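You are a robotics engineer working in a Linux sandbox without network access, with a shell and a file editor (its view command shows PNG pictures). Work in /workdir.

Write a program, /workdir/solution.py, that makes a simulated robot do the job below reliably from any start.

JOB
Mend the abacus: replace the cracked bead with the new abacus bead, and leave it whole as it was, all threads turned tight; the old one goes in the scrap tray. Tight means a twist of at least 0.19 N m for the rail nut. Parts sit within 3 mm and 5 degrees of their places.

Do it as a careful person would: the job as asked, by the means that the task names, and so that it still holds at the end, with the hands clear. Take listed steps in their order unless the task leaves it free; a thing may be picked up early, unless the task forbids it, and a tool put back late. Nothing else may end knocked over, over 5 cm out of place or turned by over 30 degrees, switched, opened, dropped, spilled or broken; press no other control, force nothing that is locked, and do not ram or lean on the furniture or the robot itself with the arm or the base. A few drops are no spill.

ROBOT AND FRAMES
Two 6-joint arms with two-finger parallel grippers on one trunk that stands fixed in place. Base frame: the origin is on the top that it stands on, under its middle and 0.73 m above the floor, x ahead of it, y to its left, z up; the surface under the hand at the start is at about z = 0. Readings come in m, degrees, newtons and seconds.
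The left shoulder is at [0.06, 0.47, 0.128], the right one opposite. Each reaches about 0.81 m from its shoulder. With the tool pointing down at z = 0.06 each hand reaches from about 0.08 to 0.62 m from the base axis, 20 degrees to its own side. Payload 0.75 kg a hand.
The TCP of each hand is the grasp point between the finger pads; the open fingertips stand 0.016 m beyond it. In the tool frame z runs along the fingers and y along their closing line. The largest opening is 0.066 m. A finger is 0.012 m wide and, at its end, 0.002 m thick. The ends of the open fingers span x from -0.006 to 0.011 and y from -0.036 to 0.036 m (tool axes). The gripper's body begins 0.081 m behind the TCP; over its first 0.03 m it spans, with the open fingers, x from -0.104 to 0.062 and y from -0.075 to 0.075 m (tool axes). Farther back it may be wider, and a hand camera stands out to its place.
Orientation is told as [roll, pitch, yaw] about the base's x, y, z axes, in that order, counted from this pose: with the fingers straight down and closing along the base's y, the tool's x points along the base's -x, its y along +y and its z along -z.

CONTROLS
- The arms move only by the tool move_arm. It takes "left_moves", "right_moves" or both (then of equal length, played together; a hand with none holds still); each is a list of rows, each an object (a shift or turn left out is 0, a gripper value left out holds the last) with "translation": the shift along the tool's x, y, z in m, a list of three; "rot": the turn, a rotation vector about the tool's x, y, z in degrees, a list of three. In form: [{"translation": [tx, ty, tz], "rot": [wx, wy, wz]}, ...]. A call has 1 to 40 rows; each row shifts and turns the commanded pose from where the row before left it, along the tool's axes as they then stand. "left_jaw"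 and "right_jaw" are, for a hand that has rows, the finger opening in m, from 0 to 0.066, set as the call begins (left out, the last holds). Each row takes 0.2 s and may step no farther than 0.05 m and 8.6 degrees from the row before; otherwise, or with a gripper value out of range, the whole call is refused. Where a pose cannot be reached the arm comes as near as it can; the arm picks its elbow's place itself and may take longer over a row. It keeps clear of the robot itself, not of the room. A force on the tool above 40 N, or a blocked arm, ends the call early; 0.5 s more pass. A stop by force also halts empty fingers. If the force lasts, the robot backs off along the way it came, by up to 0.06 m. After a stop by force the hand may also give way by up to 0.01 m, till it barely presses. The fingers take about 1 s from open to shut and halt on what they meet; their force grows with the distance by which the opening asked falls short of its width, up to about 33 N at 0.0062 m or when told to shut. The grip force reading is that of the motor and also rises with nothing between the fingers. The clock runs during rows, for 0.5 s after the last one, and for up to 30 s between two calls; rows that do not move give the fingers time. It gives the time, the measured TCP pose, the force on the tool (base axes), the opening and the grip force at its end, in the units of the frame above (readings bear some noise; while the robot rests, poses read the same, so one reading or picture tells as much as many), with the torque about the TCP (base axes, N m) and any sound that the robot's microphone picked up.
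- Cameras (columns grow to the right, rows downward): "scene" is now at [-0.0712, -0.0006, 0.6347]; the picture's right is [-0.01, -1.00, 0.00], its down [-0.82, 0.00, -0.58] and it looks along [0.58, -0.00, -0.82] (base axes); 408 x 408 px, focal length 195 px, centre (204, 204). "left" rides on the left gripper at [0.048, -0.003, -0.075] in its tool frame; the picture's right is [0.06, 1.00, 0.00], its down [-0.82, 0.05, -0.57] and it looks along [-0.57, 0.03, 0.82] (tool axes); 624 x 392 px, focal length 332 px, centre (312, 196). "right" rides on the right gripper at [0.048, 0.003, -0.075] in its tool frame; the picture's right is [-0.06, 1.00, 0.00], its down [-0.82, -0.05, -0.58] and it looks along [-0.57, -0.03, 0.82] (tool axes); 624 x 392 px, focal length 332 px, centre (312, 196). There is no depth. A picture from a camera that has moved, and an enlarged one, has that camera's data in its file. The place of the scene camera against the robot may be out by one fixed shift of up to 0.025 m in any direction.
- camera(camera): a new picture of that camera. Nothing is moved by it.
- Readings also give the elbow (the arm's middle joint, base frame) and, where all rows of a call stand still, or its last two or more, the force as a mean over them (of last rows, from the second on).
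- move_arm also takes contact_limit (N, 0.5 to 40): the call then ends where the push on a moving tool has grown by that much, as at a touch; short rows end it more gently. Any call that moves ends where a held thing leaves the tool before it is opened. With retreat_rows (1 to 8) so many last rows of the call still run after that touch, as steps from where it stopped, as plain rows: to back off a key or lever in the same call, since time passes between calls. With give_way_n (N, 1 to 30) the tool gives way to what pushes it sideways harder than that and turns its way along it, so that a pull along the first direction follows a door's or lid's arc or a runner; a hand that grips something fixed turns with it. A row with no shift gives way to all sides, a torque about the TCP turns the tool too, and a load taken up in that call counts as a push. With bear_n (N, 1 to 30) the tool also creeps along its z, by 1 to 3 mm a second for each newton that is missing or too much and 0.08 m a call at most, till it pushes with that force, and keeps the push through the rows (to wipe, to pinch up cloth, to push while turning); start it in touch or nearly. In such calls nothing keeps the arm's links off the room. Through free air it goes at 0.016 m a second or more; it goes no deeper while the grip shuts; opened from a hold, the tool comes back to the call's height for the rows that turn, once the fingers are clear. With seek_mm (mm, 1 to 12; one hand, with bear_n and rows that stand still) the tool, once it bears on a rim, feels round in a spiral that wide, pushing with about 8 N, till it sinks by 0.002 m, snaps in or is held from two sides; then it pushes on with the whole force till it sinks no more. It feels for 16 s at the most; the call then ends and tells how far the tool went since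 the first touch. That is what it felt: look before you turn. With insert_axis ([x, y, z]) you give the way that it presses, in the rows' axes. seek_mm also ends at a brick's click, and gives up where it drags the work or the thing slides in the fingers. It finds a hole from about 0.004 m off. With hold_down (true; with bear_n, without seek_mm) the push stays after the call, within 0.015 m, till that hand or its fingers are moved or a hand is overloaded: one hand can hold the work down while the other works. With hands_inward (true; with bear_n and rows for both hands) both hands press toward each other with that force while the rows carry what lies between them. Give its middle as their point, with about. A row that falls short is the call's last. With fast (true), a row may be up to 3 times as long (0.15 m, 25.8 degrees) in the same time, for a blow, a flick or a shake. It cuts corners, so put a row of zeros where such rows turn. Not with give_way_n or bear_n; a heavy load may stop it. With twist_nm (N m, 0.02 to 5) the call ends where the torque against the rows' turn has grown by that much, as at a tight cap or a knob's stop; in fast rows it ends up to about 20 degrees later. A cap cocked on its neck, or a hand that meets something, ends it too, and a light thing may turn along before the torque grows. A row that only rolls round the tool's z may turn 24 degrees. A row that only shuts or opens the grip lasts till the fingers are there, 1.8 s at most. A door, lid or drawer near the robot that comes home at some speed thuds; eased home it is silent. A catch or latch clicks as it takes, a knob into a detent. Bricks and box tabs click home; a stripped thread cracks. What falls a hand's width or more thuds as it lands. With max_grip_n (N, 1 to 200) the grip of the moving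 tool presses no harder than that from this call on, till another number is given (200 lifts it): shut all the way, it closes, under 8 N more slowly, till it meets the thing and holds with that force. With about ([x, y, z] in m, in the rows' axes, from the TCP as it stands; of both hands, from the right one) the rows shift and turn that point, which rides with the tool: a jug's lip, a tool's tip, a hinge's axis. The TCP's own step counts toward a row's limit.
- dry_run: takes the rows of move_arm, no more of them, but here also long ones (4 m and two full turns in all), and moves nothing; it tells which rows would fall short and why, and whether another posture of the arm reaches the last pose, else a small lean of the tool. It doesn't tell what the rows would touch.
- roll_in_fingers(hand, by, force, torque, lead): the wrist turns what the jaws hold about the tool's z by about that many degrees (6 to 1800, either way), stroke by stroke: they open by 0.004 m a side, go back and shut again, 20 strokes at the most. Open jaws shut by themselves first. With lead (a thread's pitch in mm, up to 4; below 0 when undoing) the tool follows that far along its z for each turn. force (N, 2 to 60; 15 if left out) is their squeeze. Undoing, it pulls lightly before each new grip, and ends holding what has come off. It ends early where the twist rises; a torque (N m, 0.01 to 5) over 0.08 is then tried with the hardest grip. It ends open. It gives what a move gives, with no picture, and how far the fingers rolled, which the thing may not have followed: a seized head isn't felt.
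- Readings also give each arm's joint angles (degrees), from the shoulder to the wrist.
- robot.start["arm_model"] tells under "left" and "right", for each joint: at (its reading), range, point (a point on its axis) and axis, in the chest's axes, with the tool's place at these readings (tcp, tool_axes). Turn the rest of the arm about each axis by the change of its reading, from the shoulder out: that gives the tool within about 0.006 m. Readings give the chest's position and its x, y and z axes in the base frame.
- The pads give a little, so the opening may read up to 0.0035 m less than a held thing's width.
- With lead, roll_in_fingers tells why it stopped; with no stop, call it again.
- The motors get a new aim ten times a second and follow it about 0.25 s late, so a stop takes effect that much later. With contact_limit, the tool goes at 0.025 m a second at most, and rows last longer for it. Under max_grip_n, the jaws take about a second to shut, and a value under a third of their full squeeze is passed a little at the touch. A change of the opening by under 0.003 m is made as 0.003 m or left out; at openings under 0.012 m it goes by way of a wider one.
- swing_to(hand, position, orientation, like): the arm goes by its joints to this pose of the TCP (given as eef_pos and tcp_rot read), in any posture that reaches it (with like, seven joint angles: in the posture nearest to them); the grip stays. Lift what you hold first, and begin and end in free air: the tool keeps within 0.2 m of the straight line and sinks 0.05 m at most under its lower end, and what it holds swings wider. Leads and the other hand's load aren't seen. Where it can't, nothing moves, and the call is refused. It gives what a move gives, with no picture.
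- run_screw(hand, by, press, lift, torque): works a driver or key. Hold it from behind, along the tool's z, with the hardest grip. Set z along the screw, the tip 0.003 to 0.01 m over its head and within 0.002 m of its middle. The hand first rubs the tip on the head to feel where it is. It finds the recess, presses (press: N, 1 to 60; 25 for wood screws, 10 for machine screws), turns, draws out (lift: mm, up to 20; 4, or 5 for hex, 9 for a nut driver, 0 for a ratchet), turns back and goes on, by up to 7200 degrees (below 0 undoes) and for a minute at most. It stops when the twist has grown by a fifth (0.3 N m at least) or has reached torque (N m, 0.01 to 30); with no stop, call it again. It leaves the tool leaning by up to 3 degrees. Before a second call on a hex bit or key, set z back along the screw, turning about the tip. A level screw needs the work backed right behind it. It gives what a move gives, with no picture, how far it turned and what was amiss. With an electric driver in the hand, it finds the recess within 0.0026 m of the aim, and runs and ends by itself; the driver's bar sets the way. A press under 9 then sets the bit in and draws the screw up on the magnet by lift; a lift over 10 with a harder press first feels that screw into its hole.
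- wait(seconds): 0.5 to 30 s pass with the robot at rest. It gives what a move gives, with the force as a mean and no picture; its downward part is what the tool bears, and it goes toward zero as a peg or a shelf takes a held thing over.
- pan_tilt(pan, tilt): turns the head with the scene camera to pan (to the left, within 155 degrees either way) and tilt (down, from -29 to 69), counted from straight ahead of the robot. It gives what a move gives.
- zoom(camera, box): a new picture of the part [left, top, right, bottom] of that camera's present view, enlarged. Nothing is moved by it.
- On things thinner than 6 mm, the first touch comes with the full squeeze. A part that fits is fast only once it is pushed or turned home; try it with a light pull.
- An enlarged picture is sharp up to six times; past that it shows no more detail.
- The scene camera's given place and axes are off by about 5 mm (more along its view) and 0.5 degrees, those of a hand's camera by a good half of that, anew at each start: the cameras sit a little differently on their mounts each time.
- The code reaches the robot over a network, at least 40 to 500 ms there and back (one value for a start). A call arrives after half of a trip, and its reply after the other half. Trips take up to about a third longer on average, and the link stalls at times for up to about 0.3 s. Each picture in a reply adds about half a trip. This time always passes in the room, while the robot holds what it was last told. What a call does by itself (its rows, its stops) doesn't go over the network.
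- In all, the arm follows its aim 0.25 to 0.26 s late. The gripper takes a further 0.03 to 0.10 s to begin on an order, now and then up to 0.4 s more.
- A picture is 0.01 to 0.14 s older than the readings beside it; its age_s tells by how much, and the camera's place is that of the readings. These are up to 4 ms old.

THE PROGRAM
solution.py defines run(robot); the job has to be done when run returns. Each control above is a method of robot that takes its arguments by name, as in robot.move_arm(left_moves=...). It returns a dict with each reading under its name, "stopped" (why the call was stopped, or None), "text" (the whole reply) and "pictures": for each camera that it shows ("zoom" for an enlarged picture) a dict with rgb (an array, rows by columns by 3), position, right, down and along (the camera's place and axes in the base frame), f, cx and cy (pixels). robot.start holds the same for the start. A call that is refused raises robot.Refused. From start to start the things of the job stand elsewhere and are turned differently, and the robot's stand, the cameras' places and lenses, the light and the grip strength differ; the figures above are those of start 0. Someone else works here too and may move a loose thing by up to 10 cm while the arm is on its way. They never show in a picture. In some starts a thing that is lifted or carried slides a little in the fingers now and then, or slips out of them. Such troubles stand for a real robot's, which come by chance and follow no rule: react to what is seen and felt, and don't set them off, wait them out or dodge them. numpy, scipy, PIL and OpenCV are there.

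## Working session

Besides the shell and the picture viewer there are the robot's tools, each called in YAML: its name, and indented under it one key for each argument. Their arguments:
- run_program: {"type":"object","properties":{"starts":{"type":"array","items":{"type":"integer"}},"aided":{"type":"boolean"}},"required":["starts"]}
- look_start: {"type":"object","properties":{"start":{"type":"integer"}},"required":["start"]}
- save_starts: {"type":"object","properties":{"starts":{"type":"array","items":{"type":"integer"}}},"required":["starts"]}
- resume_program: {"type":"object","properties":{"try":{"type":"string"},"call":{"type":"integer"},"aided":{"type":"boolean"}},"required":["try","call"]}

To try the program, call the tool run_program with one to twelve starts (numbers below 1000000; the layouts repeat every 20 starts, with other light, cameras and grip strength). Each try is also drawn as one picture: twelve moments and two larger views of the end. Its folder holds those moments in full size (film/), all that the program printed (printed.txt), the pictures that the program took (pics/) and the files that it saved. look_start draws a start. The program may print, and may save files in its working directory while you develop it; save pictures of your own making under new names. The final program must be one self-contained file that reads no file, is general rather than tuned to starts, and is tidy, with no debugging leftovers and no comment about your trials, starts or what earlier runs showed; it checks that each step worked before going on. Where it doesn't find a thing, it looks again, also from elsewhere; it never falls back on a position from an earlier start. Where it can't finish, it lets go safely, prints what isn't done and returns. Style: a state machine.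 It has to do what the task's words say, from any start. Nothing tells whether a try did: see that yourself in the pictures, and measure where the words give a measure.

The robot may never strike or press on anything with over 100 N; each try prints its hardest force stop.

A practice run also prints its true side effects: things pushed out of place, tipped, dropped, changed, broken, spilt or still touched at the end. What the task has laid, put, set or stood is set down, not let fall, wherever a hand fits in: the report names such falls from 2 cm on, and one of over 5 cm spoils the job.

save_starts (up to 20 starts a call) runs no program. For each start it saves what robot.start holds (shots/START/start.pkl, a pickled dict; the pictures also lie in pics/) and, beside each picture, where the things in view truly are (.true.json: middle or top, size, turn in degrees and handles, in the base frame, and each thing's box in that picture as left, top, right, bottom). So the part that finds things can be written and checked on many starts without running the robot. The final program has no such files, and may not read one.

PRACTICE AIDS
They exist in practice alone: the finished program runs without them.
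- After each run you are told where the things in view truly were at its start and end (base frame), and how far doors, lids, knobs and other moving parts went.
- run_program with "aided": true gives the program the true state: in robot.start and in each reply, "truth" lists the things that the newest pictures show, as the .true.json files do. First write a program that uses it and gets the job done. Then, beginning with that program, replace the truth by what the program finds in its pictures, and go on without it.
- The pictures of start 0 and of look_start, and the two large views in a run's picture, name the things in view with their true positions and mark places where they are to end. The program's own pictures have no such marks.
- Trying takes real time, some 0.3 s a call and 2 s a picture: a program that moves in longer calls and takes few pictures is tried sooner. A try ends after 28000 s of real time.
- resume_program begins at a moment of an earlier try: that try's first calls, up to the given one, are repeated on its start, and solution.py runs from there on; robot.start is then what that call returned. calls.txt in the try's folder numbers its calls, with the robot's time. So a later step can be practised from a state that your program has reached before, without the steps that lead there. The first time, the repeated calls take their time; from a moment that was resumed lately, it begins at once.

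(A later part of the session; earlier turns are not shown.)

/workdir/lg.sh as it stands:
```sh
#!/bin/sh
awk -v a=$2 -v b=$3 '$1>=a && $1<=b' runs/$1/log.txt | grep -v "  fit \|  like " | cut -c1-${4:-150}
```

run_program:
  starts: [116,122,102,100,101,107,110,115,117,119]
  aided: true

```text
start 116: the program ran to its end; ended at 762 s after 489 calls; force stops 0; side effects: none; picture: runs/025_start116/film.png
truly, at the start (base frame, m): abacus bead middle [0.338, 0.168, 0.033], turned -90.0 degrees; abacus bead middle [0.338, 0.134, 0.033], turned -90.0 degrees; abacus bead middle [0.338, 0.1, 0.033], turned -90.0 degrees; abacus bead middle [0.338, 0.066, 0.033], turned -90.0 degrees; abacus bead middle [0.338, 0.032, 0.033], turned -90.0 degrees; abacus beam middle [0.338, 0.1, 0.059], turned -90.0 degrees; abacus bead middle [0.338, 0.168, 0.074], turned -90.0 degrees; abacus bead middle [0.338, 0.168, 0.091], turned -90.0 degrees; abacus bead middle [0.338, 0.168, 0.108], turned -90.0 degrees; abacus bead middle [0.338, 0.168, 0.125], turned -90.0 degrees; abacus bead middle [0.338, 0.134, 0.074], turned -90.0 degrees; abacus bead middle [0.338, 0.134, 0.091], turned -90.0 degrees; abacus bead middle [0.338, 0.134, 0.108], turned -90.0 degrees; abacus bead middle [0.338, 0.134, 0.125], turned -90.0 degrees; abacus bead middle [0.338, 0.1, 0.074], turned -90.0 degrees; abacus bead middle [0.231, -0.055, 0.009], turned 132.0 degrees
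truly, at the end (base frame, m): abacus bead middle [0.338, 0.065, 0.033], turned -90.0 degrees; abacus bead middle [0.338, 0.031, 0.033], turned -90.0 degrees; abacus beam middle [0.338, 0.1, 0.059], turned -90.0 degrees; abacus bead middle [0.338, 0.168, 0.125], turned -90.0 degrees; abacus bead middle [0.338, 0.134, 0.125], turned -90.0 degrees; abacus bead middle [0.338, 0.1, 0.091], turned 112.0 degrees; abacus bead middle [0.338, 0.1, 0.125], turned -157.0 degrees; abacus bead middle [0.338, 0.066, 0.074], turned -90.0 degrees; abacus bead middle [0.338, 0.066, 0.125], turned -90.0 degrees; abacus bead middle [0.338, 0.032, 0.125], turned -90.0 degrees; abacus rail middle [0.205, 0.159, 0.007], turned -90.0 degrees; rail nut middle [0.335, 0.321, 0.008], turned 124.0 degrees; rail nut middle [0.334, -0.063, 0.012], turned 7.0 degrees; cracked bead middle [0.372, -0.164, 0.013], turned -178.0 degrees; soroban scrap top [0.378, -0.159, 0.004], turned -110.0 degrees; abacus frame middle [0.338, 0.1, 0.091], turned -90.0 degrees
^^^
  File "solution.py", line 761, in follow
    self.play(self.rows(aims), aims[-1], jaw)
    ~~~~~~~~~^^^^^^^^^^^^^^^^^^^^^^^^^^^^^^^^
  File "solution.py", line 713, in play
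    reason = self.read(self.robot.move_arm(**{self.hand + '_moves': rows[k:k + 40]}, **options))['stopped']
             ~~~~~~~~~^^^^^^^^^^^^^^^^^^^^^^^^^^^^^^^^^^^^^^^^^^^^^^^^^^^^^^^^^^^^^^^^^^^^^^^^^^
  File "solution.py", line 2021, in g
    if after: after(self, r, *a, **k)
              ~~~~~^^^^^^^^^^^^^^^^^^
  File "solution.py", line 2050, in _read
    if _D['t'] > _D.get('cap', 1350): raise RuntimeError('time cap')
                                      ^^^^^^^^^^^^^^^^^^^^^^^^^^^^^^
RuntimeError: time cap

t 762 stops 0

start 122: the program ran to its end; ended at 762 s after 666 calls; force stops 0; side effects: soroban nut1 is still touched; soroban nut1 does not stay where it was left; picture: runs/025_start122/film.png
truly, at the start (base frame, m): abacus bead middle [0.338, 0.168, 0.033], turned -90.0 degrees; abacus bead middle [0.338, 0.134, 0.033], turned -90.0 degrees; abacus bead middle [0.338, 0.1, 0.033], turned -90.0 degrees; abacus bead middle [0.338, 0.066, 0.033], turned -90.0 degrees; abacus bead middle [0.338, 0.032, 0.033], turned -90.0 degrees; abacus beam middle [0.338, 0.1, 0.059], turned -90.0 degrees; abacus bead middle [0.338, 0.168, 0.074], turned -90.0 degrees; abacus bead middle [0.338, 0.168, 0.091], turned -90.0 degrees; abacus bead middle [0.338, 0.168, 0.108], turned -90.0 degrees; abacus bead middle [0.338, 0.168, 0.125], turned -90.0 degrees; abacus bead middle [0.338, 0.134, 0.074], turned -90.0 degrees; abacus bead middle [0.338, 0.134, 0.091], turned -90.0 degrees; abacus bead middle [0.338, 0.134, 0.108], turned -90.0 degrees; abacus bead middle [0.338, 0.134, 0.125], turned -90.0 degrees; abacus bead middle [0.338, 0.1, 0.074], turned -90.0 degrees; abacus bead middle [0.141, 0.07, 0.009], turned -133.0 degrees
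truly, at the end (base frame, m): abacus bead middle [0.338, 0.168, 0.033], turned -90.0 degrees; abacus bead middle [0.337, 0.134, 0.033], turned -90.0 degrees; abacus bead middle [0.337, 0.1, 0.033], turned -90.0 degrees; abacus bead middle [0.337, 0.066, 0.033], turned -90.0 degrees; abacus beam middle [0.338, 0.1, 0.059], turned -90.0 degrees; abacus bead middle [0.337, 0.167, 0.091], turned -89.0 degrees; abacus bead middle [0.337, 0.167, 0.108], turned -89.0 degrees; abacus bead middle [0.337, 0.167, 0.125], turned -89.0 degrees; abacus bead middle [0.338, 0.134, 0.091], turned -90.0 degrees; abacus bead middle [0.338, 0.134, 0.108], turned -90.0 degrees; abacus bead middle [0.338, 0.134, 0.125], turned -90.0 degrees; abacus bead middle [0.141, 0.07, 0.009], turned -133.0 degrees; abacus bead middle [0.338, 0.1, 0.108], turned -90.0 degrees; abacus bead middle [0.338, 0.1, 0.125], turned -90.0 degrees; abacus bead middle [0.338, 0.066, 0.091], turned -90.0 degrees; abacus bead middle [0.338, 0.066, 0.108], turned -90.0 degrees
^^^
  File "solution.py", line 761, in follow
    self.play(self.rows(aims), aims[-1], jaw)
    ~~~~~~~~~^^^^^^^^^^^^^^^^^^^^^^^^^^^^^^^^
  File "solution.py", line 713, in play
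    reason = self.read(self.robot.move_arm(**{self.hand + '_moves': rows[k:k + 40]}, **options))['stopped']
             ~~~~~~~~~^^^^^^^^^^^^^^^^^^^^^^^^^^^^^^^^^^^^^^^^^^^^^^^^^^^^^^^^^^^^^^^^^^^^^^^^^^
  File "solution.py", line 2021, in g
    if after: after(self, r, *a, **k)
              ~~~~~^^^^^^^^^^^^^^^^^^
  File "solution.py", line 2050, in _read
    if _D['t'] > _D.get('cap', 1350): raise RuntimeError('time cap')
                                      ^^^^^^^^^^^^^^^^^^^^^^^^^^^^^^
RuntimeError: time cap

t 762 stops 0

start 102: the program ran to its end; ended at 766 s after 630 calls; force stops 0; side effects: none; picture: runs/025_start102/film.png
truly, at the start (base frame, m): abacus bead middle [0.338, 0.168, 0.033], turned -90.0 degrees; abacus bead middle [0.338, 0.134, 0.033], turned -90.0 degrees; abacus bead middle [0.338, 0.1, 0.033], turned -90.0 degrees; abacus bead middle [0.338, 0.066, 0.033], turned -90.0 degrees; abacus bead middle [0.338, 0.032, 0.033], turned -90.0 degrees; abacus beam middle [0.338, 0.1, 0.059], turned -90.0 degrees; abacus bead middle [0.338, 0.168, 0.074], turned -90.0 degrees; abacus bead middle [0.338, 0.168, 0.091], turned -90.0 degrees; abacus bead middle [0.338, 0.168, 0.108], turned -90.0 degrees; abacus bead middle [0.338, 0.168, 0.125], turned -90.0 degrees; abacus bead middle [0.338, 0.134, 0.074], turned -90.0 degrees; abacus bead middle [0.338, 0.134, 0.091], turned -90.0 degrees; abacus bead middle [0.338, 0.134, 0.108], turned -90.0 degrees; abacus bead middle [0.338, 0.134, 0.125], turned -90.0 degrees; abacus bead middle [0.338, 0.1, 0.074], turned -90.0 degrees; abacus bead middle [0.141, 0.07, 0.009], turned -133.0 degrees
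truly, at the end (base frame, m): abacus bead middle [0.338, 0.169, 0.033], turned -90.0 degrees; abacus bead middle [0.338, 0.134, 0.033], turned -90.0 degrees; abacus bead middle [0.337, 0.1, 0.033], turned -90.0 degrees; abacus bead middle [0.337, 0.066, 0.033], turned -90.0 degrees; abacus bead middle [0.337, 0.032, 0.033], turned -90.0 degrees; abacus beam middle [0.337, 0.1, 0.059], turned -90.0 degrees; abacus bead middle [0.338, 0.168, 0.074], turned -91.0 degrees; abacus bead middle [0.337, 0.134, 0.074], turned -90.0 degrees; abacus bead middle [0.337, 0.134, 0.091], turned -90.0 degrees; abacus bead middle [0.337, 0.134, 0.108], turned -90.0 degrees; abacus bead middle [0.337, 0.134, 0.125], turned -90.0 degrees; abacus bead middle [0.337, 0.1, 0.074], turned -90.0 degrees; abacus bead middle [0.141, 0.07, 0.009], turned -133.0 degrees; abacus bead middle [0.337, 0.1, 0.108], turned -90.0 degrees; abacus bead middle [0.337, 0.1, 0.125], turned -90.0 degrees; abacus bead middle [0.337, 0.066, 0.074], turned -90.0 degrees
Interrupted in unscrew (far rail nut): stopped in row 7 (left hand): the held thing left the tool
^^^
  File "solution.py", line 761, in follow
    self.play(self.rows(aims), aims[-1], jaw)
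    ~~~~~~~~~^^^^^^^^^^^^^^^^^^^^^^^^^^^^^^^^
  File "solution.py", line 713, in play
    reason = self.read(self.robot.move_arm(**{self.hand + '_moves': rows[k:k + 40]}, **options))['stopped']
             ~~~~~~~~~^^^^^^^^^^^^^^^^^^^^^^^^^^^^^^^^^^^^^^^^^^^^^^^^^^^^^^^^^^^^^^^^^^^^^^^^^^
  File "solution.py", line 2021, in g
    if after: after(self, r, *a, **k)
              ~~~~~^^^^^^^^^^^^^^^^^^
  File "solution.py", line 2050, in _read
    if _D['t'] > _D.get('cap', 1350): raise RuntimeError('time cap')
                                      ^^^^^^^^^^^^^^^^^^^^^^^^^^^^^^
RuntimeError: time cap

t 766 stops 0

start 100: the program ran to its end; ended at 760 s after 572 calls; force stops 0; side effects: none; picture: runs/025_start100/film.png
truly, at the start (base frame, m): abacus bead middle [0.338, 0.168, 0.033], turned -90.0 degrees; abacus bead middle [0.338, 0.134, 0.033], turned -90.0 degrees; abacus bead middle [0.338, 0.1, 0.033], turned -90.0 degrees; abacus bead middle [0.338, 0.066, 0.033], turned -90.0 degrees; abacus bead middle [0.338, 0.032, 0.033], turned -90.0 degrees; abacus beam middle [0.338, 0.1, 0.059], turned -90.0 degrees; abacus bead middle [0.338, 0.168, 0.074], turned -90.0 degrees; abacus bead middle [0.338, 0.168, 0.108], turned -90.0 degrees; abacus bead middle [0.338, 0.168, 0.125], turned -90.0 degrees; abacus bead middle [0.338, 0.134, 0.074], turned -90.0 degrees; abacus bead middle [0.338, 0.134, 0.091], turned -90.0 degrees; abacus bead middle [0.338, 0.134, 0.108], turned -90.0 degrees; abacus bead middle [0.338, 0.134, 0.125], turned -90.0 degrees; abacus bead middle [0.338, 0.1, 0.074], turned -90.0 degrees; abacus bead middle [0.196, -0.002, 0.009], turned 164.0 degrees; abacus bead middle [0.338, 0.1, 0.108], turned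 -90.0 degrees
truly, at the end (base frame, m): abacus beam middle [0.338, 0.099, 0.059], turned -90.0 degrees; abacus bead middle [0.338, 0.167, 0.108], turned -90.0 degrees; abacus bead middle [0.338, 0.167, 0.125], turned -90.0 degrees; abacus bead middle [0.338, 0.133, 0.108], turned -90.0 degrees; abacus bead middle [0.338, 0.133, 0.125], turned -90.0 degrees; abacus bead middle [0.196, -0.002, 0.009], turned 164.0 degrees; abacus bead middle [0.338, 0.099, 0.108], turned -90.0 degrees; abacus bead middle [0.338, 0.099, 0.125], turned -90.0 degrees; abacus bead middle [0.338, 0.065, 0.108], turned -90.0 degrees; abacus bead middle [0.338, 0.065, 0.125], turned -90.0 degrees; abacus bead middle [0.338, 0.031, 0.125], turned -90.0 degrees; abacus rail middle [0.338, 0.099, 0.156], turned -90.0 degrees; rail nut middle [0.326, 0.318, 0.008], turned -114.0 degrees; rail nut middle [0.338, 0.003, 0.176], turned 30.0 degrees; soroban scrap top [0.317, -0.206, 0.004], turned 153.0 degrees; abacus frame middle [0.338, 0.1, 0.091], turned -90.0 degrees
.py", line 722, in open
    self.play([{}], self.aim, jaw, max_grip_n=FULL_GRIP)
    ~~~~~~~~~^^^^^^^^^^^^^^^^^^^^^^^^^^^^^^^^^^^^^^^^^^^
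  File "solution.py", line 713, in play
    reason = self.read(self.robot.move_arm(**{self.hand + '_moves': rows[k:k + 40]}, **options))['stopped']
             ~~~~~~~~~^^^^^^^^^^^^^^^^^^^^^^^^^^^^^^^^^^^^^^^^^^^^^^^^^^^^^^^^^^^^^^^^^^^^^^^^^^
  File "solution.py", line 2021, in g
    if after: after(self, r, *a, **k)
              ~~~~~^^^^^^^^^^^^^^^^^^
  File "solution.py", line 2050, in _read
    if _D['t'] > _D.get('cap', 1350): raise RuntimeError('time cap')
                                      ^^^^^^^^^^^^^^^^^^^^^^^^^^^^^^
RuntimeError: time cap

t 760 stops 0

start 101: the program ran to its end; ended at 761 s after 609 calls; force stops 0; side effects: soroban nut1 is still touched; picture: runs/025_start101/film.png
truly, at the start (base frame, m): abacus bead middle [0.338, 0.168, 0.033], turned -90.0 degrees; abacus bead middle [0.338, 0.134, 0.033], turned -90.0 degrees; abacus bead middle [0.338, 0.1, 0.033], turned -90.0 degrees; abacus bead middle [0.338, 0.066, 0.033], turned -90.0 degrees; abacus bead middle [0.338, 0.032, 0.033], turned -90.0 degrees; abacus beam middle [0.338, 0.1, 0.059], turned -90.0 degrees; abacus bead middle [0.338, 0.168, 0.074], turned -90.0 degrees; abacus bead middle [0.338, 0.168, 0.091], turned -90.0 degrees; abacus bead middle [0.338, 0.168, 0.108], turned -90.0 degrees; abacus bead middle [0.338, 0.168, 0.125], turned -90.0 degrees; abacus bead middle [0.338, 0.134, 0.074], turned -90.0 degrees; abacus bead middle [0.338, 0.134, 0.091], turned -90.0 degrees; abacus bead middle [0.338, 0.134, 0.108], turned -90.0 degrees; abacus bead middle [0.338, 0.134, 0.125], turned -90.0 degrees; abacus bead middle [0.338, 0.1, 0.074], turned -90.0 degrees; abacus bead middle [0.197, 0.057, 0.009], turned 133.0 degrees
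truly, at the end (base frame, m): abacus bead middle [0.338, 0.169, 0.033], turned -89.0 degrees; abacus bead middle [0.338, 0.135, 0.033], turned -89.0 degrees; abacus bead middle [0.338, 0.101, 0.033], turned -90.0 degrees; abacus bead middle [0.339, 0.067, 0.033], turned -90.0 degrees; abacus bead middle [0.338, 0.033, 0.033], turned -88.0 degrees; abacus beam middle [0.338, 0.101, 0.059], turned -90.0 degrees; abacus bead middle [0.338, 0.135, 0.074], turned -90.0 degrees; abacus bead middle [0.338, 0.135, 0.091], turned -90.0 degrees; abacus bead middle [0.338, 0.135, 0.108], turned -90.0 degrees; abacus bead middle [0.338, 0.135, 0.125], turned -90.0 degrees; abacus bead middle [0.338, 0.101, 0.074], turned -90.0 degrees; abacus bead middle [0.197, 0.057, 0.009], turned 133.0 degrees; abacus bead middle [0.338, 0.101, 0.108], turned -90.0 degrees; abacus bead middle [0.338, 0.101, 0.125], turned -90.0 degrees; abacus bead middle [0.338, 0.067, 0.074], turned -90.0 degrees; abacus bead middle [0.338, 0.067, 0.091], turned -90.0 degrees
Interrupted in set_down (near rail nut): stopped in row 4 (left hand): the held thing left the tool
^^^
  File "solution.py", line 761, in follow
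    self.play(self.rows(aims), aims[-1], jaw)
    ~~~~~~~~~^^^^^^^^^^^^^^^^^^^^^^^^^^^^^^^^
  File "solution.py", line 713, in play
    reason = self.read(self.robot.move_arm(**{self.hand + '_moves': rows[k:k + 40]}, **options))['stopped']
             ~~~~~~~~~^^^^^^^^^^^^^^^^^^^^^^^^^^^^^^^^^^^^^^^^^^^^^^^^^^^^^^^^^^^^^^^^^^^^^^^^^^
  File "solution.py", line 2021, in g
    if after: after(self, r, *a, **k)
              ~~~~~^^^^^^^^^^^^^^^^^^
  File "solution.py", line 2050, in _read
    if _D['t'] > _D.get('cap', 1350): raise RuntimeError('time cap')
                                      ^^^^^^^^^^^^^^^^^^^^^^^^^^^^^^
RuntimeError: time cap

t 761 stops 0

start 107: the program ran to its end; ended at 760 s after 534 calls; force stops 0; side effects: none; picture: runs/025_start107/film.png
truly, at the start (base frame, m): abacus bead middle [0.338, 0.168, 0.033], turned -90.0 degrees; abacus bead middle [0.338, 0.134, 0.033], turned -90.0 degrees; abacus bead middle [0.338, 0.1, 0.033], turned -90.0 degrees; abacus bead middle [0.338, 0.066, 0.033], turned -90.0 degrees; abacus bead middle [0.338, 0.032, 0.033], turned -90.0 degrees; abacus beam middle [0.338, 0.1, 0.059], turned -90.0 degrees; abacus bead middle [0.338, 0.168, 0.074], turned -90.0 degrees; abacus bead middle [0.338, 0.168, 0.091], turned -90.0 degrees; abacus bead middle [0.338, 0.168, 0.108], turned -90.0 degrees; abacus bead middle [0.338, 0.168, 0.125], turned -90.0 degrees; abacus bead middle [0.338, 0.134, 0.074], turned -90.0 degrees; abacus bead middle [0.338, 0.134, 0.091], turned -90.0 degrees; abacus bead middle [0.338, 0.134, 0.108], turned -90.0 degrees; abacus bead middle [0.338, 0.134, 0.125], turned -90.0 degrees; abacus bead middle [0.338, 0.1, 0.074], turned -90.0 degrees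; abacus bead middle [0.434, -0.113, 0.009], turned -146.0 degrees
truly, at the end (base frame, m): abacus bead middle [0.338, 0.168, 0.033], turned -90.0 degrees; abacus bead middle [0.338, 0.134, 0.033], turned -90.0 degrees; abacus bead middle [0.338, 0.1, 0.033], turned -90.0 degrees; abacus bead middle [0.338, 0.066, 0.033], turned -90.0 degrees; abacus bead middle [0.338, 0.032, 0.033], turned -90.0 degrees; abacus beam middle [0.338, 0.1, 0.059], turned -90.0 degrees; abacus bead middle [0.338, 0.168, 0.091], turned -90.0 degrees; abacus bead middle [0.338, 0.168, 0.108], turned -90.0 degrees; abacus bead middle [0.338, 0.168, 0.125], turned -90.0 degrees; abacus bead middle [0.338, 0.134, 0.091], turned -90.0 degrees; abacus bead middle [0.338, 0.134, 0.108], turned -90.0 degrees; abacus bead middle [0.338, 0.134, 0.125], turned -90.0 degrees; abacus bead middle [0.434, -0.113, 0.009], turned -146.0 degrees; abacus bead middle [0.338, 0.1, 0.108], turned -90.0 degrees; abacus bead middle [0.338, 0.1, 0.125], turned -90.0 degrees; abacus bead middle [0.338, 0.066, 0.091], turned -90.0 degrees
Interrupted in resight (far rail nut): stopped in row 13 (left hand): the held thing left the tool
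Interrupted in put_on (far rail nut): stopped in row 12 (left hand): the held thing left the tool
 r = f(self, *a, **k)
  File "solution.py", line 816, in settle
    self.play(self.rows([aim]), aim)
    ~~~~~~~~~^^^^^^^^^^^^^^^^^^^^^^^
  File "solution.py", line 713, in play
    reason = self.read(self.robot.move_arm(**{self.hand + '_moves': rows[k:k + 40]}, **options))['stopped']
             ~~~~~~~~~^^^^^^^^^^^^^^^^^^^^^^^^^^^^^^^^^^^^^^^^^^^^^^^^^^^^^^^^^^^^^^^^^^^^^^^^^^
  File "solution.py", line 2021, in g
    if after: after(self, r, *a, **k)
              ~~~~~^^^^^^^^^^^^^^^^^^
  File "solution.py", line 2050, in _read
    if _D['t'] > _D.get('cap', 1350): raise RuntimeError('time cap')
                                      ^^^^^^^^^^^^^^^^^^^^^^^^^^^^^^
RuntimeError: time cap

t 760 stops 2

start 110: the program ran to its end; ended at 761 s after 630 calls; force stops 0; side effects: soroban nut1 is still touched; picture: runs/025_start110/film.png
truly, at the start (base frame, m): abacus bead middle [0.338, 0.168, 0.033], turned -90.0 degrees; abacus bead middle [0.338, 0.134, 0.033], turned -90.0 degrees; abacus bead middle [0.338, 0.1, 0.033], turned -90.0 degrees; abacus bead middle [0.338, 0.066, 0.033], turned -90.0 degrees; abacus bead middle [0.338, 0.032, 0.033], turned -90.0 degrees; abacus beam middle [0.338, 0.1, 0.059], turned -90.0 degrees; abacus bead middle [0.338, 0.168, 0.074], turned -90.0 degrees; abacus bead middle [0.338, 0.168, 0.091], turned -90.0 degrees; abacus bead middle [0.338, 0.168, 0.108], turned -90.0 degrees; abacus bead middle [0.338, 0.168, 0.125], turned -90.0 degrees; abacus bead middle [0.338, 0.134, 0.074], turned -90.0 degrees; abacus bead middle [0.338, 0.134, 0.091], turned -90.0 degrees; abacus bead middle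 [0.338, 0.134, 0.108], turned -90.0 degrees; abacus bead middle [0.338, 0.134, 0.125], turned -90.0 degrees; abacus bead middle [0.338, 0.1, 0.074], turned -90.0 degrees; abacus bead middle [0.451, -0.003, 0.009], turned -61.0 degrees
truly, at the end (base frame, m): abacus bead middle [0.339, 0.168, 0.033], turned -90.0 degrees; abacus bead middle [0.338, 0.134, 0.033], turned -90.0 degrees; abacus bead middle [0.338, 0.099, 0.033], turned -90.0 degrees; abacus bead middle [0.338, 0.066, 0.033], turned -90.0 degrees; abacus bead middle [0.338, 0.031, 0.033], turned -90.0 degrees; abacus beam middle [0.338, 0.1, 0.059], turned -90.0 degrees; abacus bead middle [0.338, 0.167, 0.125], turned -90.0 degrees; abacus bead middle [0.338, 0.134, 0.074], turned -91.0 degrees; abacus bead middle [0.338, 0.134, 0.091], turned -91.0 degrees; abacus bead middle [0.338, 0.134, 0.108], turned -91.0 degrees; abacus bead middle [0.338, 0.134, 0.125], turned -91.0 degrees; abacus bead middle [0.338, 0.1, 0.074], turned -90.0 degrees; abacus bead middle [0.338, 0.1, 0.108], turned -90.0 degrees; abacus bead middle [0.338, 0.1, 0.125], turned -90.0 degrees; abacus bead middle [0.338, 0.066, 0.074], turned -90.0 degrees; abacus bead middle [0.338, 0.066, 0.091], turned -90.0 degrees
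t(np.degrees(angle) / n)]}] * n, self.aim + change)
    ~~~~~~~~~^^^^^^^^^^^^^^^^^^^^^^^^^^^^^^^^^^^^^^^^^^^^^^^^^^^^^^^^^^^^^^^^^^^^^^^^
  File "solution.py", line 713, in play
    reason = self.read(self.robot.move_arm(**{self.hand + '_moves': rows[k:k + 40]}, **options))['stopped']
             ~~~~~~~~~^^^^^^^^^^^^^^^^^^^^^^^^^^^^^^^^^^^^^^^^^^^^^^^^^^^^^^^^^^^^^^^^^^^^^^^^^^
  File "solution.py", line 2021, in g
    if after: after(self, r, *a, **k)
              ~~~~~^^^^^^^^^^^^^^^^^^
  File "solution.py", line 2050, in _read
    if _D['t'] > _D.get('cap', 1350): raise RuntimeError('time cap')
                                      ^^^^^^^^^^^^^^^^^^^^^^^^^^^^^^
RuntimeError: time cap

t 761 stops 0

start 115: the program ran to its end; ended at 763 s after 512 calls; force stops 0; side effects: soroban nut1 is still touched; picture: runs/025_start115/film.png
truly, at the start (base frame, m): abacus bead middle [0.338, 0.168, 0.033], turned -90.0 degrees; abacus bead middle [0.338, 0.134, 0.033], turned -90.0 degrees; abacus bead middle [0.338, 0.1, 0.033], turned -90.0 degrees; abacus bead middle [0.338, 0.066, 0.033], turned -90.0 degrees; abacus bead middle [0.338, 0.032, 0.033], turned -90.0 degrees; abacus beam middle [0.338, 0.1, 0.059], turned -90.0 degrees; abacus bead middle [0.338, 0.168, 0.074], turned -90.0 degrees; abacus bead middle [0.338, 0.168, 0.091], turned -90.0 degrees; abacus bead middle [0.338, 0.168, 0.108], turned -90.0 degrees; abacus bead middle [0.338, 0.168, 0.125], turned -90.0 degrees; abacus bead middle [0.338, 0.134, 0.074], turned -90.0 degrees; abacus bead middle [0.338, 0.134, 0.091], turned -90.0 degrees; abacus bead middle [0.338, 0.134, 0.108], turned -90.0 degrees; abacus bead middle [0.338, 0.134, 0.125], turned -90.0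 degrees; abacus bead middle [0.338, 0.1, 0.074], turned -90.0 degrees; abacus bead middle [0.39, -0.054, 0.009], turned 89.0 degrees
truly, at the end (base frame, m): abacus bead middle [0.338, 0.168, 0.033], turned -90.0 degrees; abacus bead middle [0.338, 0.134, 0.033], turned -90.0 degrees; abacus bead middle [0.338, 0.1, 0.033], turned -90.0 degrees; abacus bead middle [0.338, 0.066, 0.033], turned -91.0 degrees; abacus bead middle [0.338, 0.032, 0.033], turned -90.0 degrees; abacus beam middle [0.338, 0.1, 0.059], turned -90.0 degrees; abacus bead middle [0.338, 0.168, 0.125], turned -90.0 degrees; abacus bead middle [0.338, 0.134, 0.074], turned -90.0 degrees; abacus bead middle [0.338, 0.134, 0.091], turned -90.0 degrees; abacus bead middle [0.338, 0.134, 0.108], turned -90.0 degrees; abacus bead middle [0.338, 0.134, 0.125], turned -90.0 degrees; abacus bead middle [0.338, 0.1, 0.074], turned -90.0 degrees; abacus bead middle [0.39, -0.054, 0.009], turned 89.0 degrees; abacus bead middle [0.338, 0.1, 0.108], turned -90.0 degrees; abacus bead middle [0.338, 0.1, 0.125], turned -90.0 degrees; abacus bead middle [0.338, 0.066, 0.074], turned -90.0 degrees
t(np.degrees(angle) / n)]}] * n, self.aim + change)
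    ~~~~~~~~~^^^^^^^^^^^^^^^^^^^^^^^^^^^^^^^^^^^^^^^^^^^^^^^^^^^^^^^^^^^^^^^^^^^^^^^^
  File "solution.py", line 713, in play
    reason = self.read(self.robot.move_arm(**{self.hand + '_moves': rows[k:k + 40]}, **options))['stopped']
             ~~~~~~~~~^^^^^^^^^^^^^^^^^^^^^^^^^^^^^^^^^^^^^^^^^^^^^^^^^^^^^^^^^^^^^^^^^^^^^^^^^^
  File "solution.py", line 2021, in g
    if after: after(self, r, *a, **k)
              ~~~~~^^^^^^^^^^^^^^^^^^
  File "solution.py", line 2050, in _read
    if _D['t'] > _D.get('cap', 1350): raise RuntimeError('time cap')
                                      ^^^^^^^^^^^^^^^^^^^^^^^^^^^^^^
RuntimeError: time cap

t 763 stops 0

start 117: the program ran to its end; ended at 761 s after 575 calls; force stops 0; side effects: none; picture: runs/025_start117/film.png
truly, at the start (base frame, m): abacus bead middle [0.338, 0.168, 0.033], turned -90.0 degrees; abacus bead middle [0.338, 0.134, 0.033], turned -90.0 degrees; abacus bead middle [0.338, 0.1, 0.033], turned -90.0 degrees; abacus bead middle [0.338, 0.066, 0.033], turned -90.0 degrees; abacus bead middle [0.338, 0.032, 0.033], turned -90.0 degrees; abacus beam middle [0.338, 0.1, 0.059], turned -90.0 degrees; abacus bead middle [0.338, 0.168, 0.074], turned -90.0 degrees; abacus bead middle [0.338, 0.168, 0.091], turned -90.0 degrees; abacus bead middle [0.338, 0.168, 0.108], turned -90.0 degrees; abacus bead middle [0.338, 0.168, 0.125], turned -90.0 degrees; abacus bead middle [0.338, 0.134, 0.074], turned -90.0 degrees; abacus bead middle [0.338, 0.134, 0.091], turned -90.0 degrees; abacus bead middle [0.338, 0.134, 0.108], turned -90.0 degrees; abacus bead middle [0.338, 0.134, 0.125], turned -90.0 degrees; abacus bead middle [0.338, 0.1, 0.074], turned -90.0 degrees; abacus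 bead middle [0.195, 0.01, 0.009], turned -167.0 degrees
truly, at the end (base frame, m): abacus beam middle [0.338, 0.101, 0.059], turned -90.0 degrees; abacus bead middle [0.195, 0.01, 0.009], turned -167.0 degrees; abacus rail middle [0.339, 0.101, 0.156], turned -90.0 degrees; rail nut middle [0.338, 0.004, 0.176], turned 23.0 degrees; soroban scrap top [0.434, -0.164, 0.004], turned -77.0 degrees; abacus frame middle [0.338, 0.1, 0.091], turned -90.0 degrees; scrap tray middle [0.434, -0.164, 0.013], turned -77.0 degrees
 r = f(self, *a, **k)
  File "solution.py", line 816, in settle
    self.play(self.rows([aim]), aim)
    ~~~~~~~~~^^^^^^^^^^^^^^^^^^^^^^^
  File "solution.py", line 713, in play
    reason = self.read(self.robot.move_arm(**{self.hand + '_moves': rows[k:k + 40]}, **options))['stopped']
             ~~~~~~~~~^^^^^^^^^^^^^^^^^^^^^^^^^^^^^^^^^^^^^^^^^^^^^^^^^^^^^^^^^^^^^^^^^^^^^^^^^^
  File "solution.py", line 2021, in g
    if after: after(self, r, *a, **k)
              ~~~~~^^^^^^^^^^^^^^^^^^
  File "solution.py", line 2050, in _read
    if _D['t'] > _D.get('cap', 1350): raise RuntimeError('time cap')
                                      ^^^^^^^^^^^^^^^^^^^^^^^^^^^^^^
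RuntimeError: time cap

t 761 stops 0

start 119: the program ran to its end; ended at 761 s after 558 calls; force stops 1, the hardest at 55 N; side effects: soroban nut0 is still touched; picture: runs/025_start119/film.png
truly, at the start (base frame, m): abacus beam middle [0.338, 0.1, 0.059], turned -90.0 degrees; abacus bead middle [0.338, 0.168, 0.125], turned -90.0 degrees; abacus bead middle [0.338, 0.134, 0.125], turned -90.0 degrees; abacus bead middle [0.234, 0.094, 0.009], turned -43.0 degrees; abacus bead middle [0.338, 0.1, 0.125], turned -90.0 degrees; abacus bead middle [0.338, 0.032, 0.108], turned -90.0 degrees; abacus bead middle [0.338, 0.032, 0.125], turned -90.0 degrees; abacus rail middle [0.338, 0.1, 0.156], turned -90.0 degrees; rail nut middle [0.338, 0.196, 0.17], turned -90.0 degrees; rail nut middle [0.338, 0.004, 0.17], turned -90.0 degrees; soroban scrap top [0.33, -0.257, 0.004], turned 178.0 degrees; abacus frame middle [0.338, 0.1, 0.091], turned -90.0 degrees; leaflet middle [0.563, 0.447, 0.133], turned -107.0 degrees; scrap tray middle [0.33, -0.257, 0.013], turned 178.0 degrees
truly, at the end (base frame, m): abacus bead middle [0.339, 0.168, 0.033], turned -91.0 degrees; abacus bead middle [0.339, 0.134, 0.033], turned -91.0 degrees; abacus bead middle [0.338, 0.1, 0.033], turned -90.0 degrees; abacus bead middle [0.338, 0.065, 0.033], turned -90.0 degrees; abacus bead middle [0.338, 0.031, 0.033], turned -90.0 degrees; abacus beam middle [0.339, 0.1, 0.059], turned -90.0 degrees; abacus bead middle [0.339, 0.167, 0.074], turned -90.0 degrees; abacus bead middle [0.339, 0.167, 0.091], turned -90.0 degrees; abacus bead middle [0.339, 0.167, 0.108], turned -90.0 degrees; abacus bead middle [0.339, 0.168, 0.125], turned -91.0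 degrees; abacus bead middle [0.339, 0.134, 0.074], turned -90.0 degrees; abacus bead middle [0.339, 0.134, 0.091], turned -90.0 degrees; abacus bead middle [0.339, 0.134, 0.108], turned -90.0 degrees; abacus bead middle [0.339, 0.134, 0.125], turned -90.0 degrees; abacus bead middle [0.339, 0.1, 0.074], turned -90.0 degrees; abacus bead middle [0.339, 0.1, 0.091], turned 44.0 degrees
Interrupted in lift_nut (far rail nut): stopped in row 1 (left hand): the held thing left the tool
Interrupted in unscrew (far rail nut): stopped in row 7 (left hand): the held thing left the tool
Interrupted in unscrew (far rail nut): stopped in row 7 (left hand): the held thing left the tool
Interrupted in unscrew (far rail nut): stopped in row 7 (left hand): the held thing left the tool
Interrupted in unscrew (far rail nut): stopped in row 7 (left hand): the held thing left the tool
Interrupted in unscrew (far rail nut): stopped in row 7 (left hand): the force on the tool passed its limit at 55 N (the readings are from after the stop)
    self.play(self.rows([aim]) + [{}] * 4, aim, 0, max_grip_n=force)
    ~~~~~~~~~^^^^^^^^^^^^^^^^^^^^^^^^^^^^^^^^^^^^^^^^^^^^^^^^^^^^^^^
  File "solution.py", line 713, in play
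    reason = self.read(self.robot.move_arm(**{self.hand + '_moves': rows[k:k + 40]}, **options))['stopped']
             ~~~~~~~~~^^^^^^^^^^^^^^^^^^^^^^^^^^^^^^^^^^^^^^^^^^^^^^^^^^^^^^^^^^^^^^^^^^^^^^^^^^
  File "solution.py", line 2021, in g
    if after: after(self, r, *a, **k)
              ~~~~~^^^^^^^^^^^^^^^^^^
  File "solution.py", line 2050, in _read
    if _D['t'] > _D.get('cap', 1350): raise RuntimeError('time cap')
                                      ^^^^^^^^^^^^^^^^^^^^^^^^^^^^^^
RuntimeError: time cap

t 761 stops 6
```

```bash
cd /workdir; for s in 116 122 102 100 101 107 110 115 117 119; do echo "$s: $(grep -E 'CYCLE|STOP|SEARCH' runs/025_start$s/log.txt | awk '{printf "%s:%s%s ", int($1), substr($2,1,4), ($2=="CYCLE"?$3:"")}')"; done; grep -n -m1 SEARCH runs/025_start116/log.txt; t=$(grep 'SEARCH far' runs/025_start116/log.txt | head -1 | awk '{print int($1)}'); ./lg.sh 025_start116 $((t-50)) $((t+2)) 230 | sed 's/array//g; s/  */ /g'
```

```text
116: 26:SEAR 293:SEAR 655:CYCLon 
122: 23:SEAR 284:CYCLoff 327:CYCLon 392:CYCLoff 434:CYCLon 502:CYCLoff 548:CYCLon 611:CYCLoff 680:CYCLon 740:CYCLoff 
102: 24:SEAR 277:CYCLoff 368:CYCLon 439:STOP 482:CYCLoff 531:CYCLon 586:CYCLoff 639:CYCLon 728:CYCLoff 758:SEAR 
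100: 26:SEAR 321:CYCLoff 367:CYCLon 424:CYCLoff 475:CYCLon 552:CYCLoff 602:CYCLon 663:CYCLoff 718:CYCLon 
101: 24:SEAR 131:STOP 137:SEAR 262:CYCLoff 321:CYCLon 385:CYCLoff 460:CYCLon 511:CYCLoff 570:CYCLon 634:CYCLoff 710:CYCLon 
107: 25:SEAR 307:CYCLoff 371:CYCLon 427:CYCLoff 511:CYCLon 570:CYCLoff 580:STOP 586:SEAR 703:STOP 709:SEAR 
110: 24:SEAR 286:CYCLoff 347:CYCLon 422:CYCLoff 461:CYCLon 522:CYCLoff 605:CYCLon 671:CYCLoff 734:CYCLon 
115: 28:SEAR 314:CYCLoff 373:CYCLon 429:CYCLoff 482:CYCLon 543:CYCLoff 595:CYCLon 665:CYCLoff 755:CYCLon 
117: 26:SEAR 305:CYCLoff 396:CYCLon 466:CYCLoff 515:CYCLon 575:CYCLoff 639:CYCLon 714:CYCLoff 
119: 24:SEAR 287:STOP 293:SEAR 311:STOP 331:STOP 352:STOP 373:STOP 396:STOP 421:SEAR 
23:  26.5 SEARCH new bead left
 243.0 roll -277 z 184.7 J6 159 tw 0.06
 243.0 NUT roll [(([338., 4., 176.]), 0)] rail [(([338., 100., 156.]), 0)] tip [346.95 1.95 175.7 ] lean 4.3 F [1.6, -2.8, 4.9] w 0.0234 J3 36.3
 244.4 NUT open [(([338., 4., 176.]), 0)] rail [(([337., 100., 156.]), 0)] tip [347.35 1.44 174.42] lean 4.5 F [3.2, -3.6, 2.1] w 0.0374 J3 36.7
 244.4 settle lag2 0.0s [-0.63 0.63 1.08] -> [-0.63 0.63 1.08] [ 0.62 -0.23 0.07]
 247.7 roll 277 z 182.8 J6 -116 tw -0.05
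 247.7 NUT roll [] rail [] tip [346.62 3.8 173.77] lean 3.8 F [-2.0, 3.4, -1.8] w 0.0374 J3 36.9
 247.7 sight True [346.72 98.57] 269.99
 247.7 stud True [0.58 0.13 4.5 ]
 252.4 settle lag4 4.7s [-0.24 -0.63 1.82] -> [-0.64 0.14 -0.69] [ 0.28 -0.2 0.18]
 254.1 shut (9,) w 0.0238 z 184.4
 254.1 NUT shut [] rail [] tip [347.45 3.21 175.41] lean 3.9 F [-2.3, 2.8, -0.3] w 0.0238 J3 36.0
 257.4 roll -277 z 184.1 J6 159 tw 0.03
 257.4 NUT roll [(([337., 5., 177.]), 1)] rail [(([337., 101., 156.]), 0)] tip [346.35 2.73 175.08] lean 4.0 F [-2.8, 4.9, 0.0] w 0.0234 J3 36.3
 258.8 NUT open [(([337., 5., 176.]), 0)] rail [(([337., 101., 156.]), 0)] tip [345.93 2.21 175.11] lean 4.0 F [0.4, 1.3, 0.4] w 0.0374 J3 36.1
 258.8 settle lag1 0.0s [ 0.89 -0.23 0.89] -> [ 0.89 -0.23 0.89] [ 0.17 -0.56 0.06]
 262.3 roll 277 z 183.7 J6 -117 tw -0.03
 262.3 NUT roll [] rail [] tip [346.36 1.99 174.73] lean 4.0 F [0.4, -1.2, 1.2] w 0.0374 J3 35.8
 262.3 sight True [346.54 98.78] 269.99
 262.3 stud True [ 0.33 -0.42 4.73]
 266.9 settle lag5 4.6s [-0.76 2.1 1.59] -> [-0.74 -0.33 -0.43] [ 0.04 -0.36 0.17]
 268.6 shut (9,) w 0.0238 z 183.8
 268.6 NUT shut [] rail [] tip [346.41 4.05 174.79] lean 3.4 F [1.3, -3.2, 0.2] w 0.0238 J3 36.0
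 272.1 roll -277 z 188.0 J6 159 tw 0.06
 272.1 NUT roll [(([337., 5., 181.]), 6)] rail [(([337., 101., 156.]), 0)] tip [346.38 3.38 179.03] lean 4.0 F [2.1, -3.5, 0.4] w 0.0234 J3 35.1
 273.4 NUT open [(([338., 4., 176.]), 0)] rail [(([337., 101., 156.]), 0)] tip [346.69 3.49 178.22] lean 4.0 F [3.9, -4.5, 2.0] w 0.0374 J3 35.5
 273.4 settle lag2 0.0s [-0.58 -1.03 -1.99] -> [-0.58 -1.03 -1.99] [ 0.14 -0.19 0.06]
 276.8 roll 277 z 190.0 J6 -116 tw -0.01
 276.8 NUT roll [] rail [] tip [346.9 3.6 181.03] lean 4.2 F [2.1, -4.1, 1.0] w 0.0374 J3 34.8
 276.8 sight True [346.37 98.97] 269.96
 276.8 stud True [0.78 0.29 4.4 ]
 282.2 settle lag2 5.4s [-1.07 0.31 -5.24] -> [-0.63 -1.35 -0.79] [-0.06 -0.35 0.33]
 283.9 shut (9,) w 0.0234 z 185.8
 283.9 NUT shut [] rail [] tip [346.9 4.06 176.77] lean 3.8 F [-0.4, 1.8, -0.2] w 0.0234 J3 36.0
 287.7 roll -277 z 188.9 J6 159 tw 0.07
 287.7 NUT roll [(([337., 5., 181.]), 4)] rail [(([337., 100., 156.]), 0)] tip [345.59 4.43 179.94] lean 3.9 F [-3.6, 4.3, -1.8] w 0.0234 J3 35.6
 289.1 NUT open [] rail [(([337., 101., 156.]), 0)] tip [346.12 3.38 180.4 ] lean 4.3 F [2.6, -2.7, 1.1] w 0.0374 J3 35.7
 290.4 settle lag1 1.3s [ 0.46 -1.18 -4.51] -> [ 0.13 -0.83 2.54] [ 0.3 -0.42 0.22]
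 293.4 roll 277 z 183.3 J6 -117 tw -0.05
 293.4 NUT roll [] rail [] tip [346.86 3.18 174.36] lean 4.1 F [1.3, -1.3, 0.3] w 0.0374 J3 36.9
 293.4 sight True [346.14 99.04] 269.93
 293.4 stud False [0. 0. 4.38]
 293.4 SEARCH far rail nut left
```

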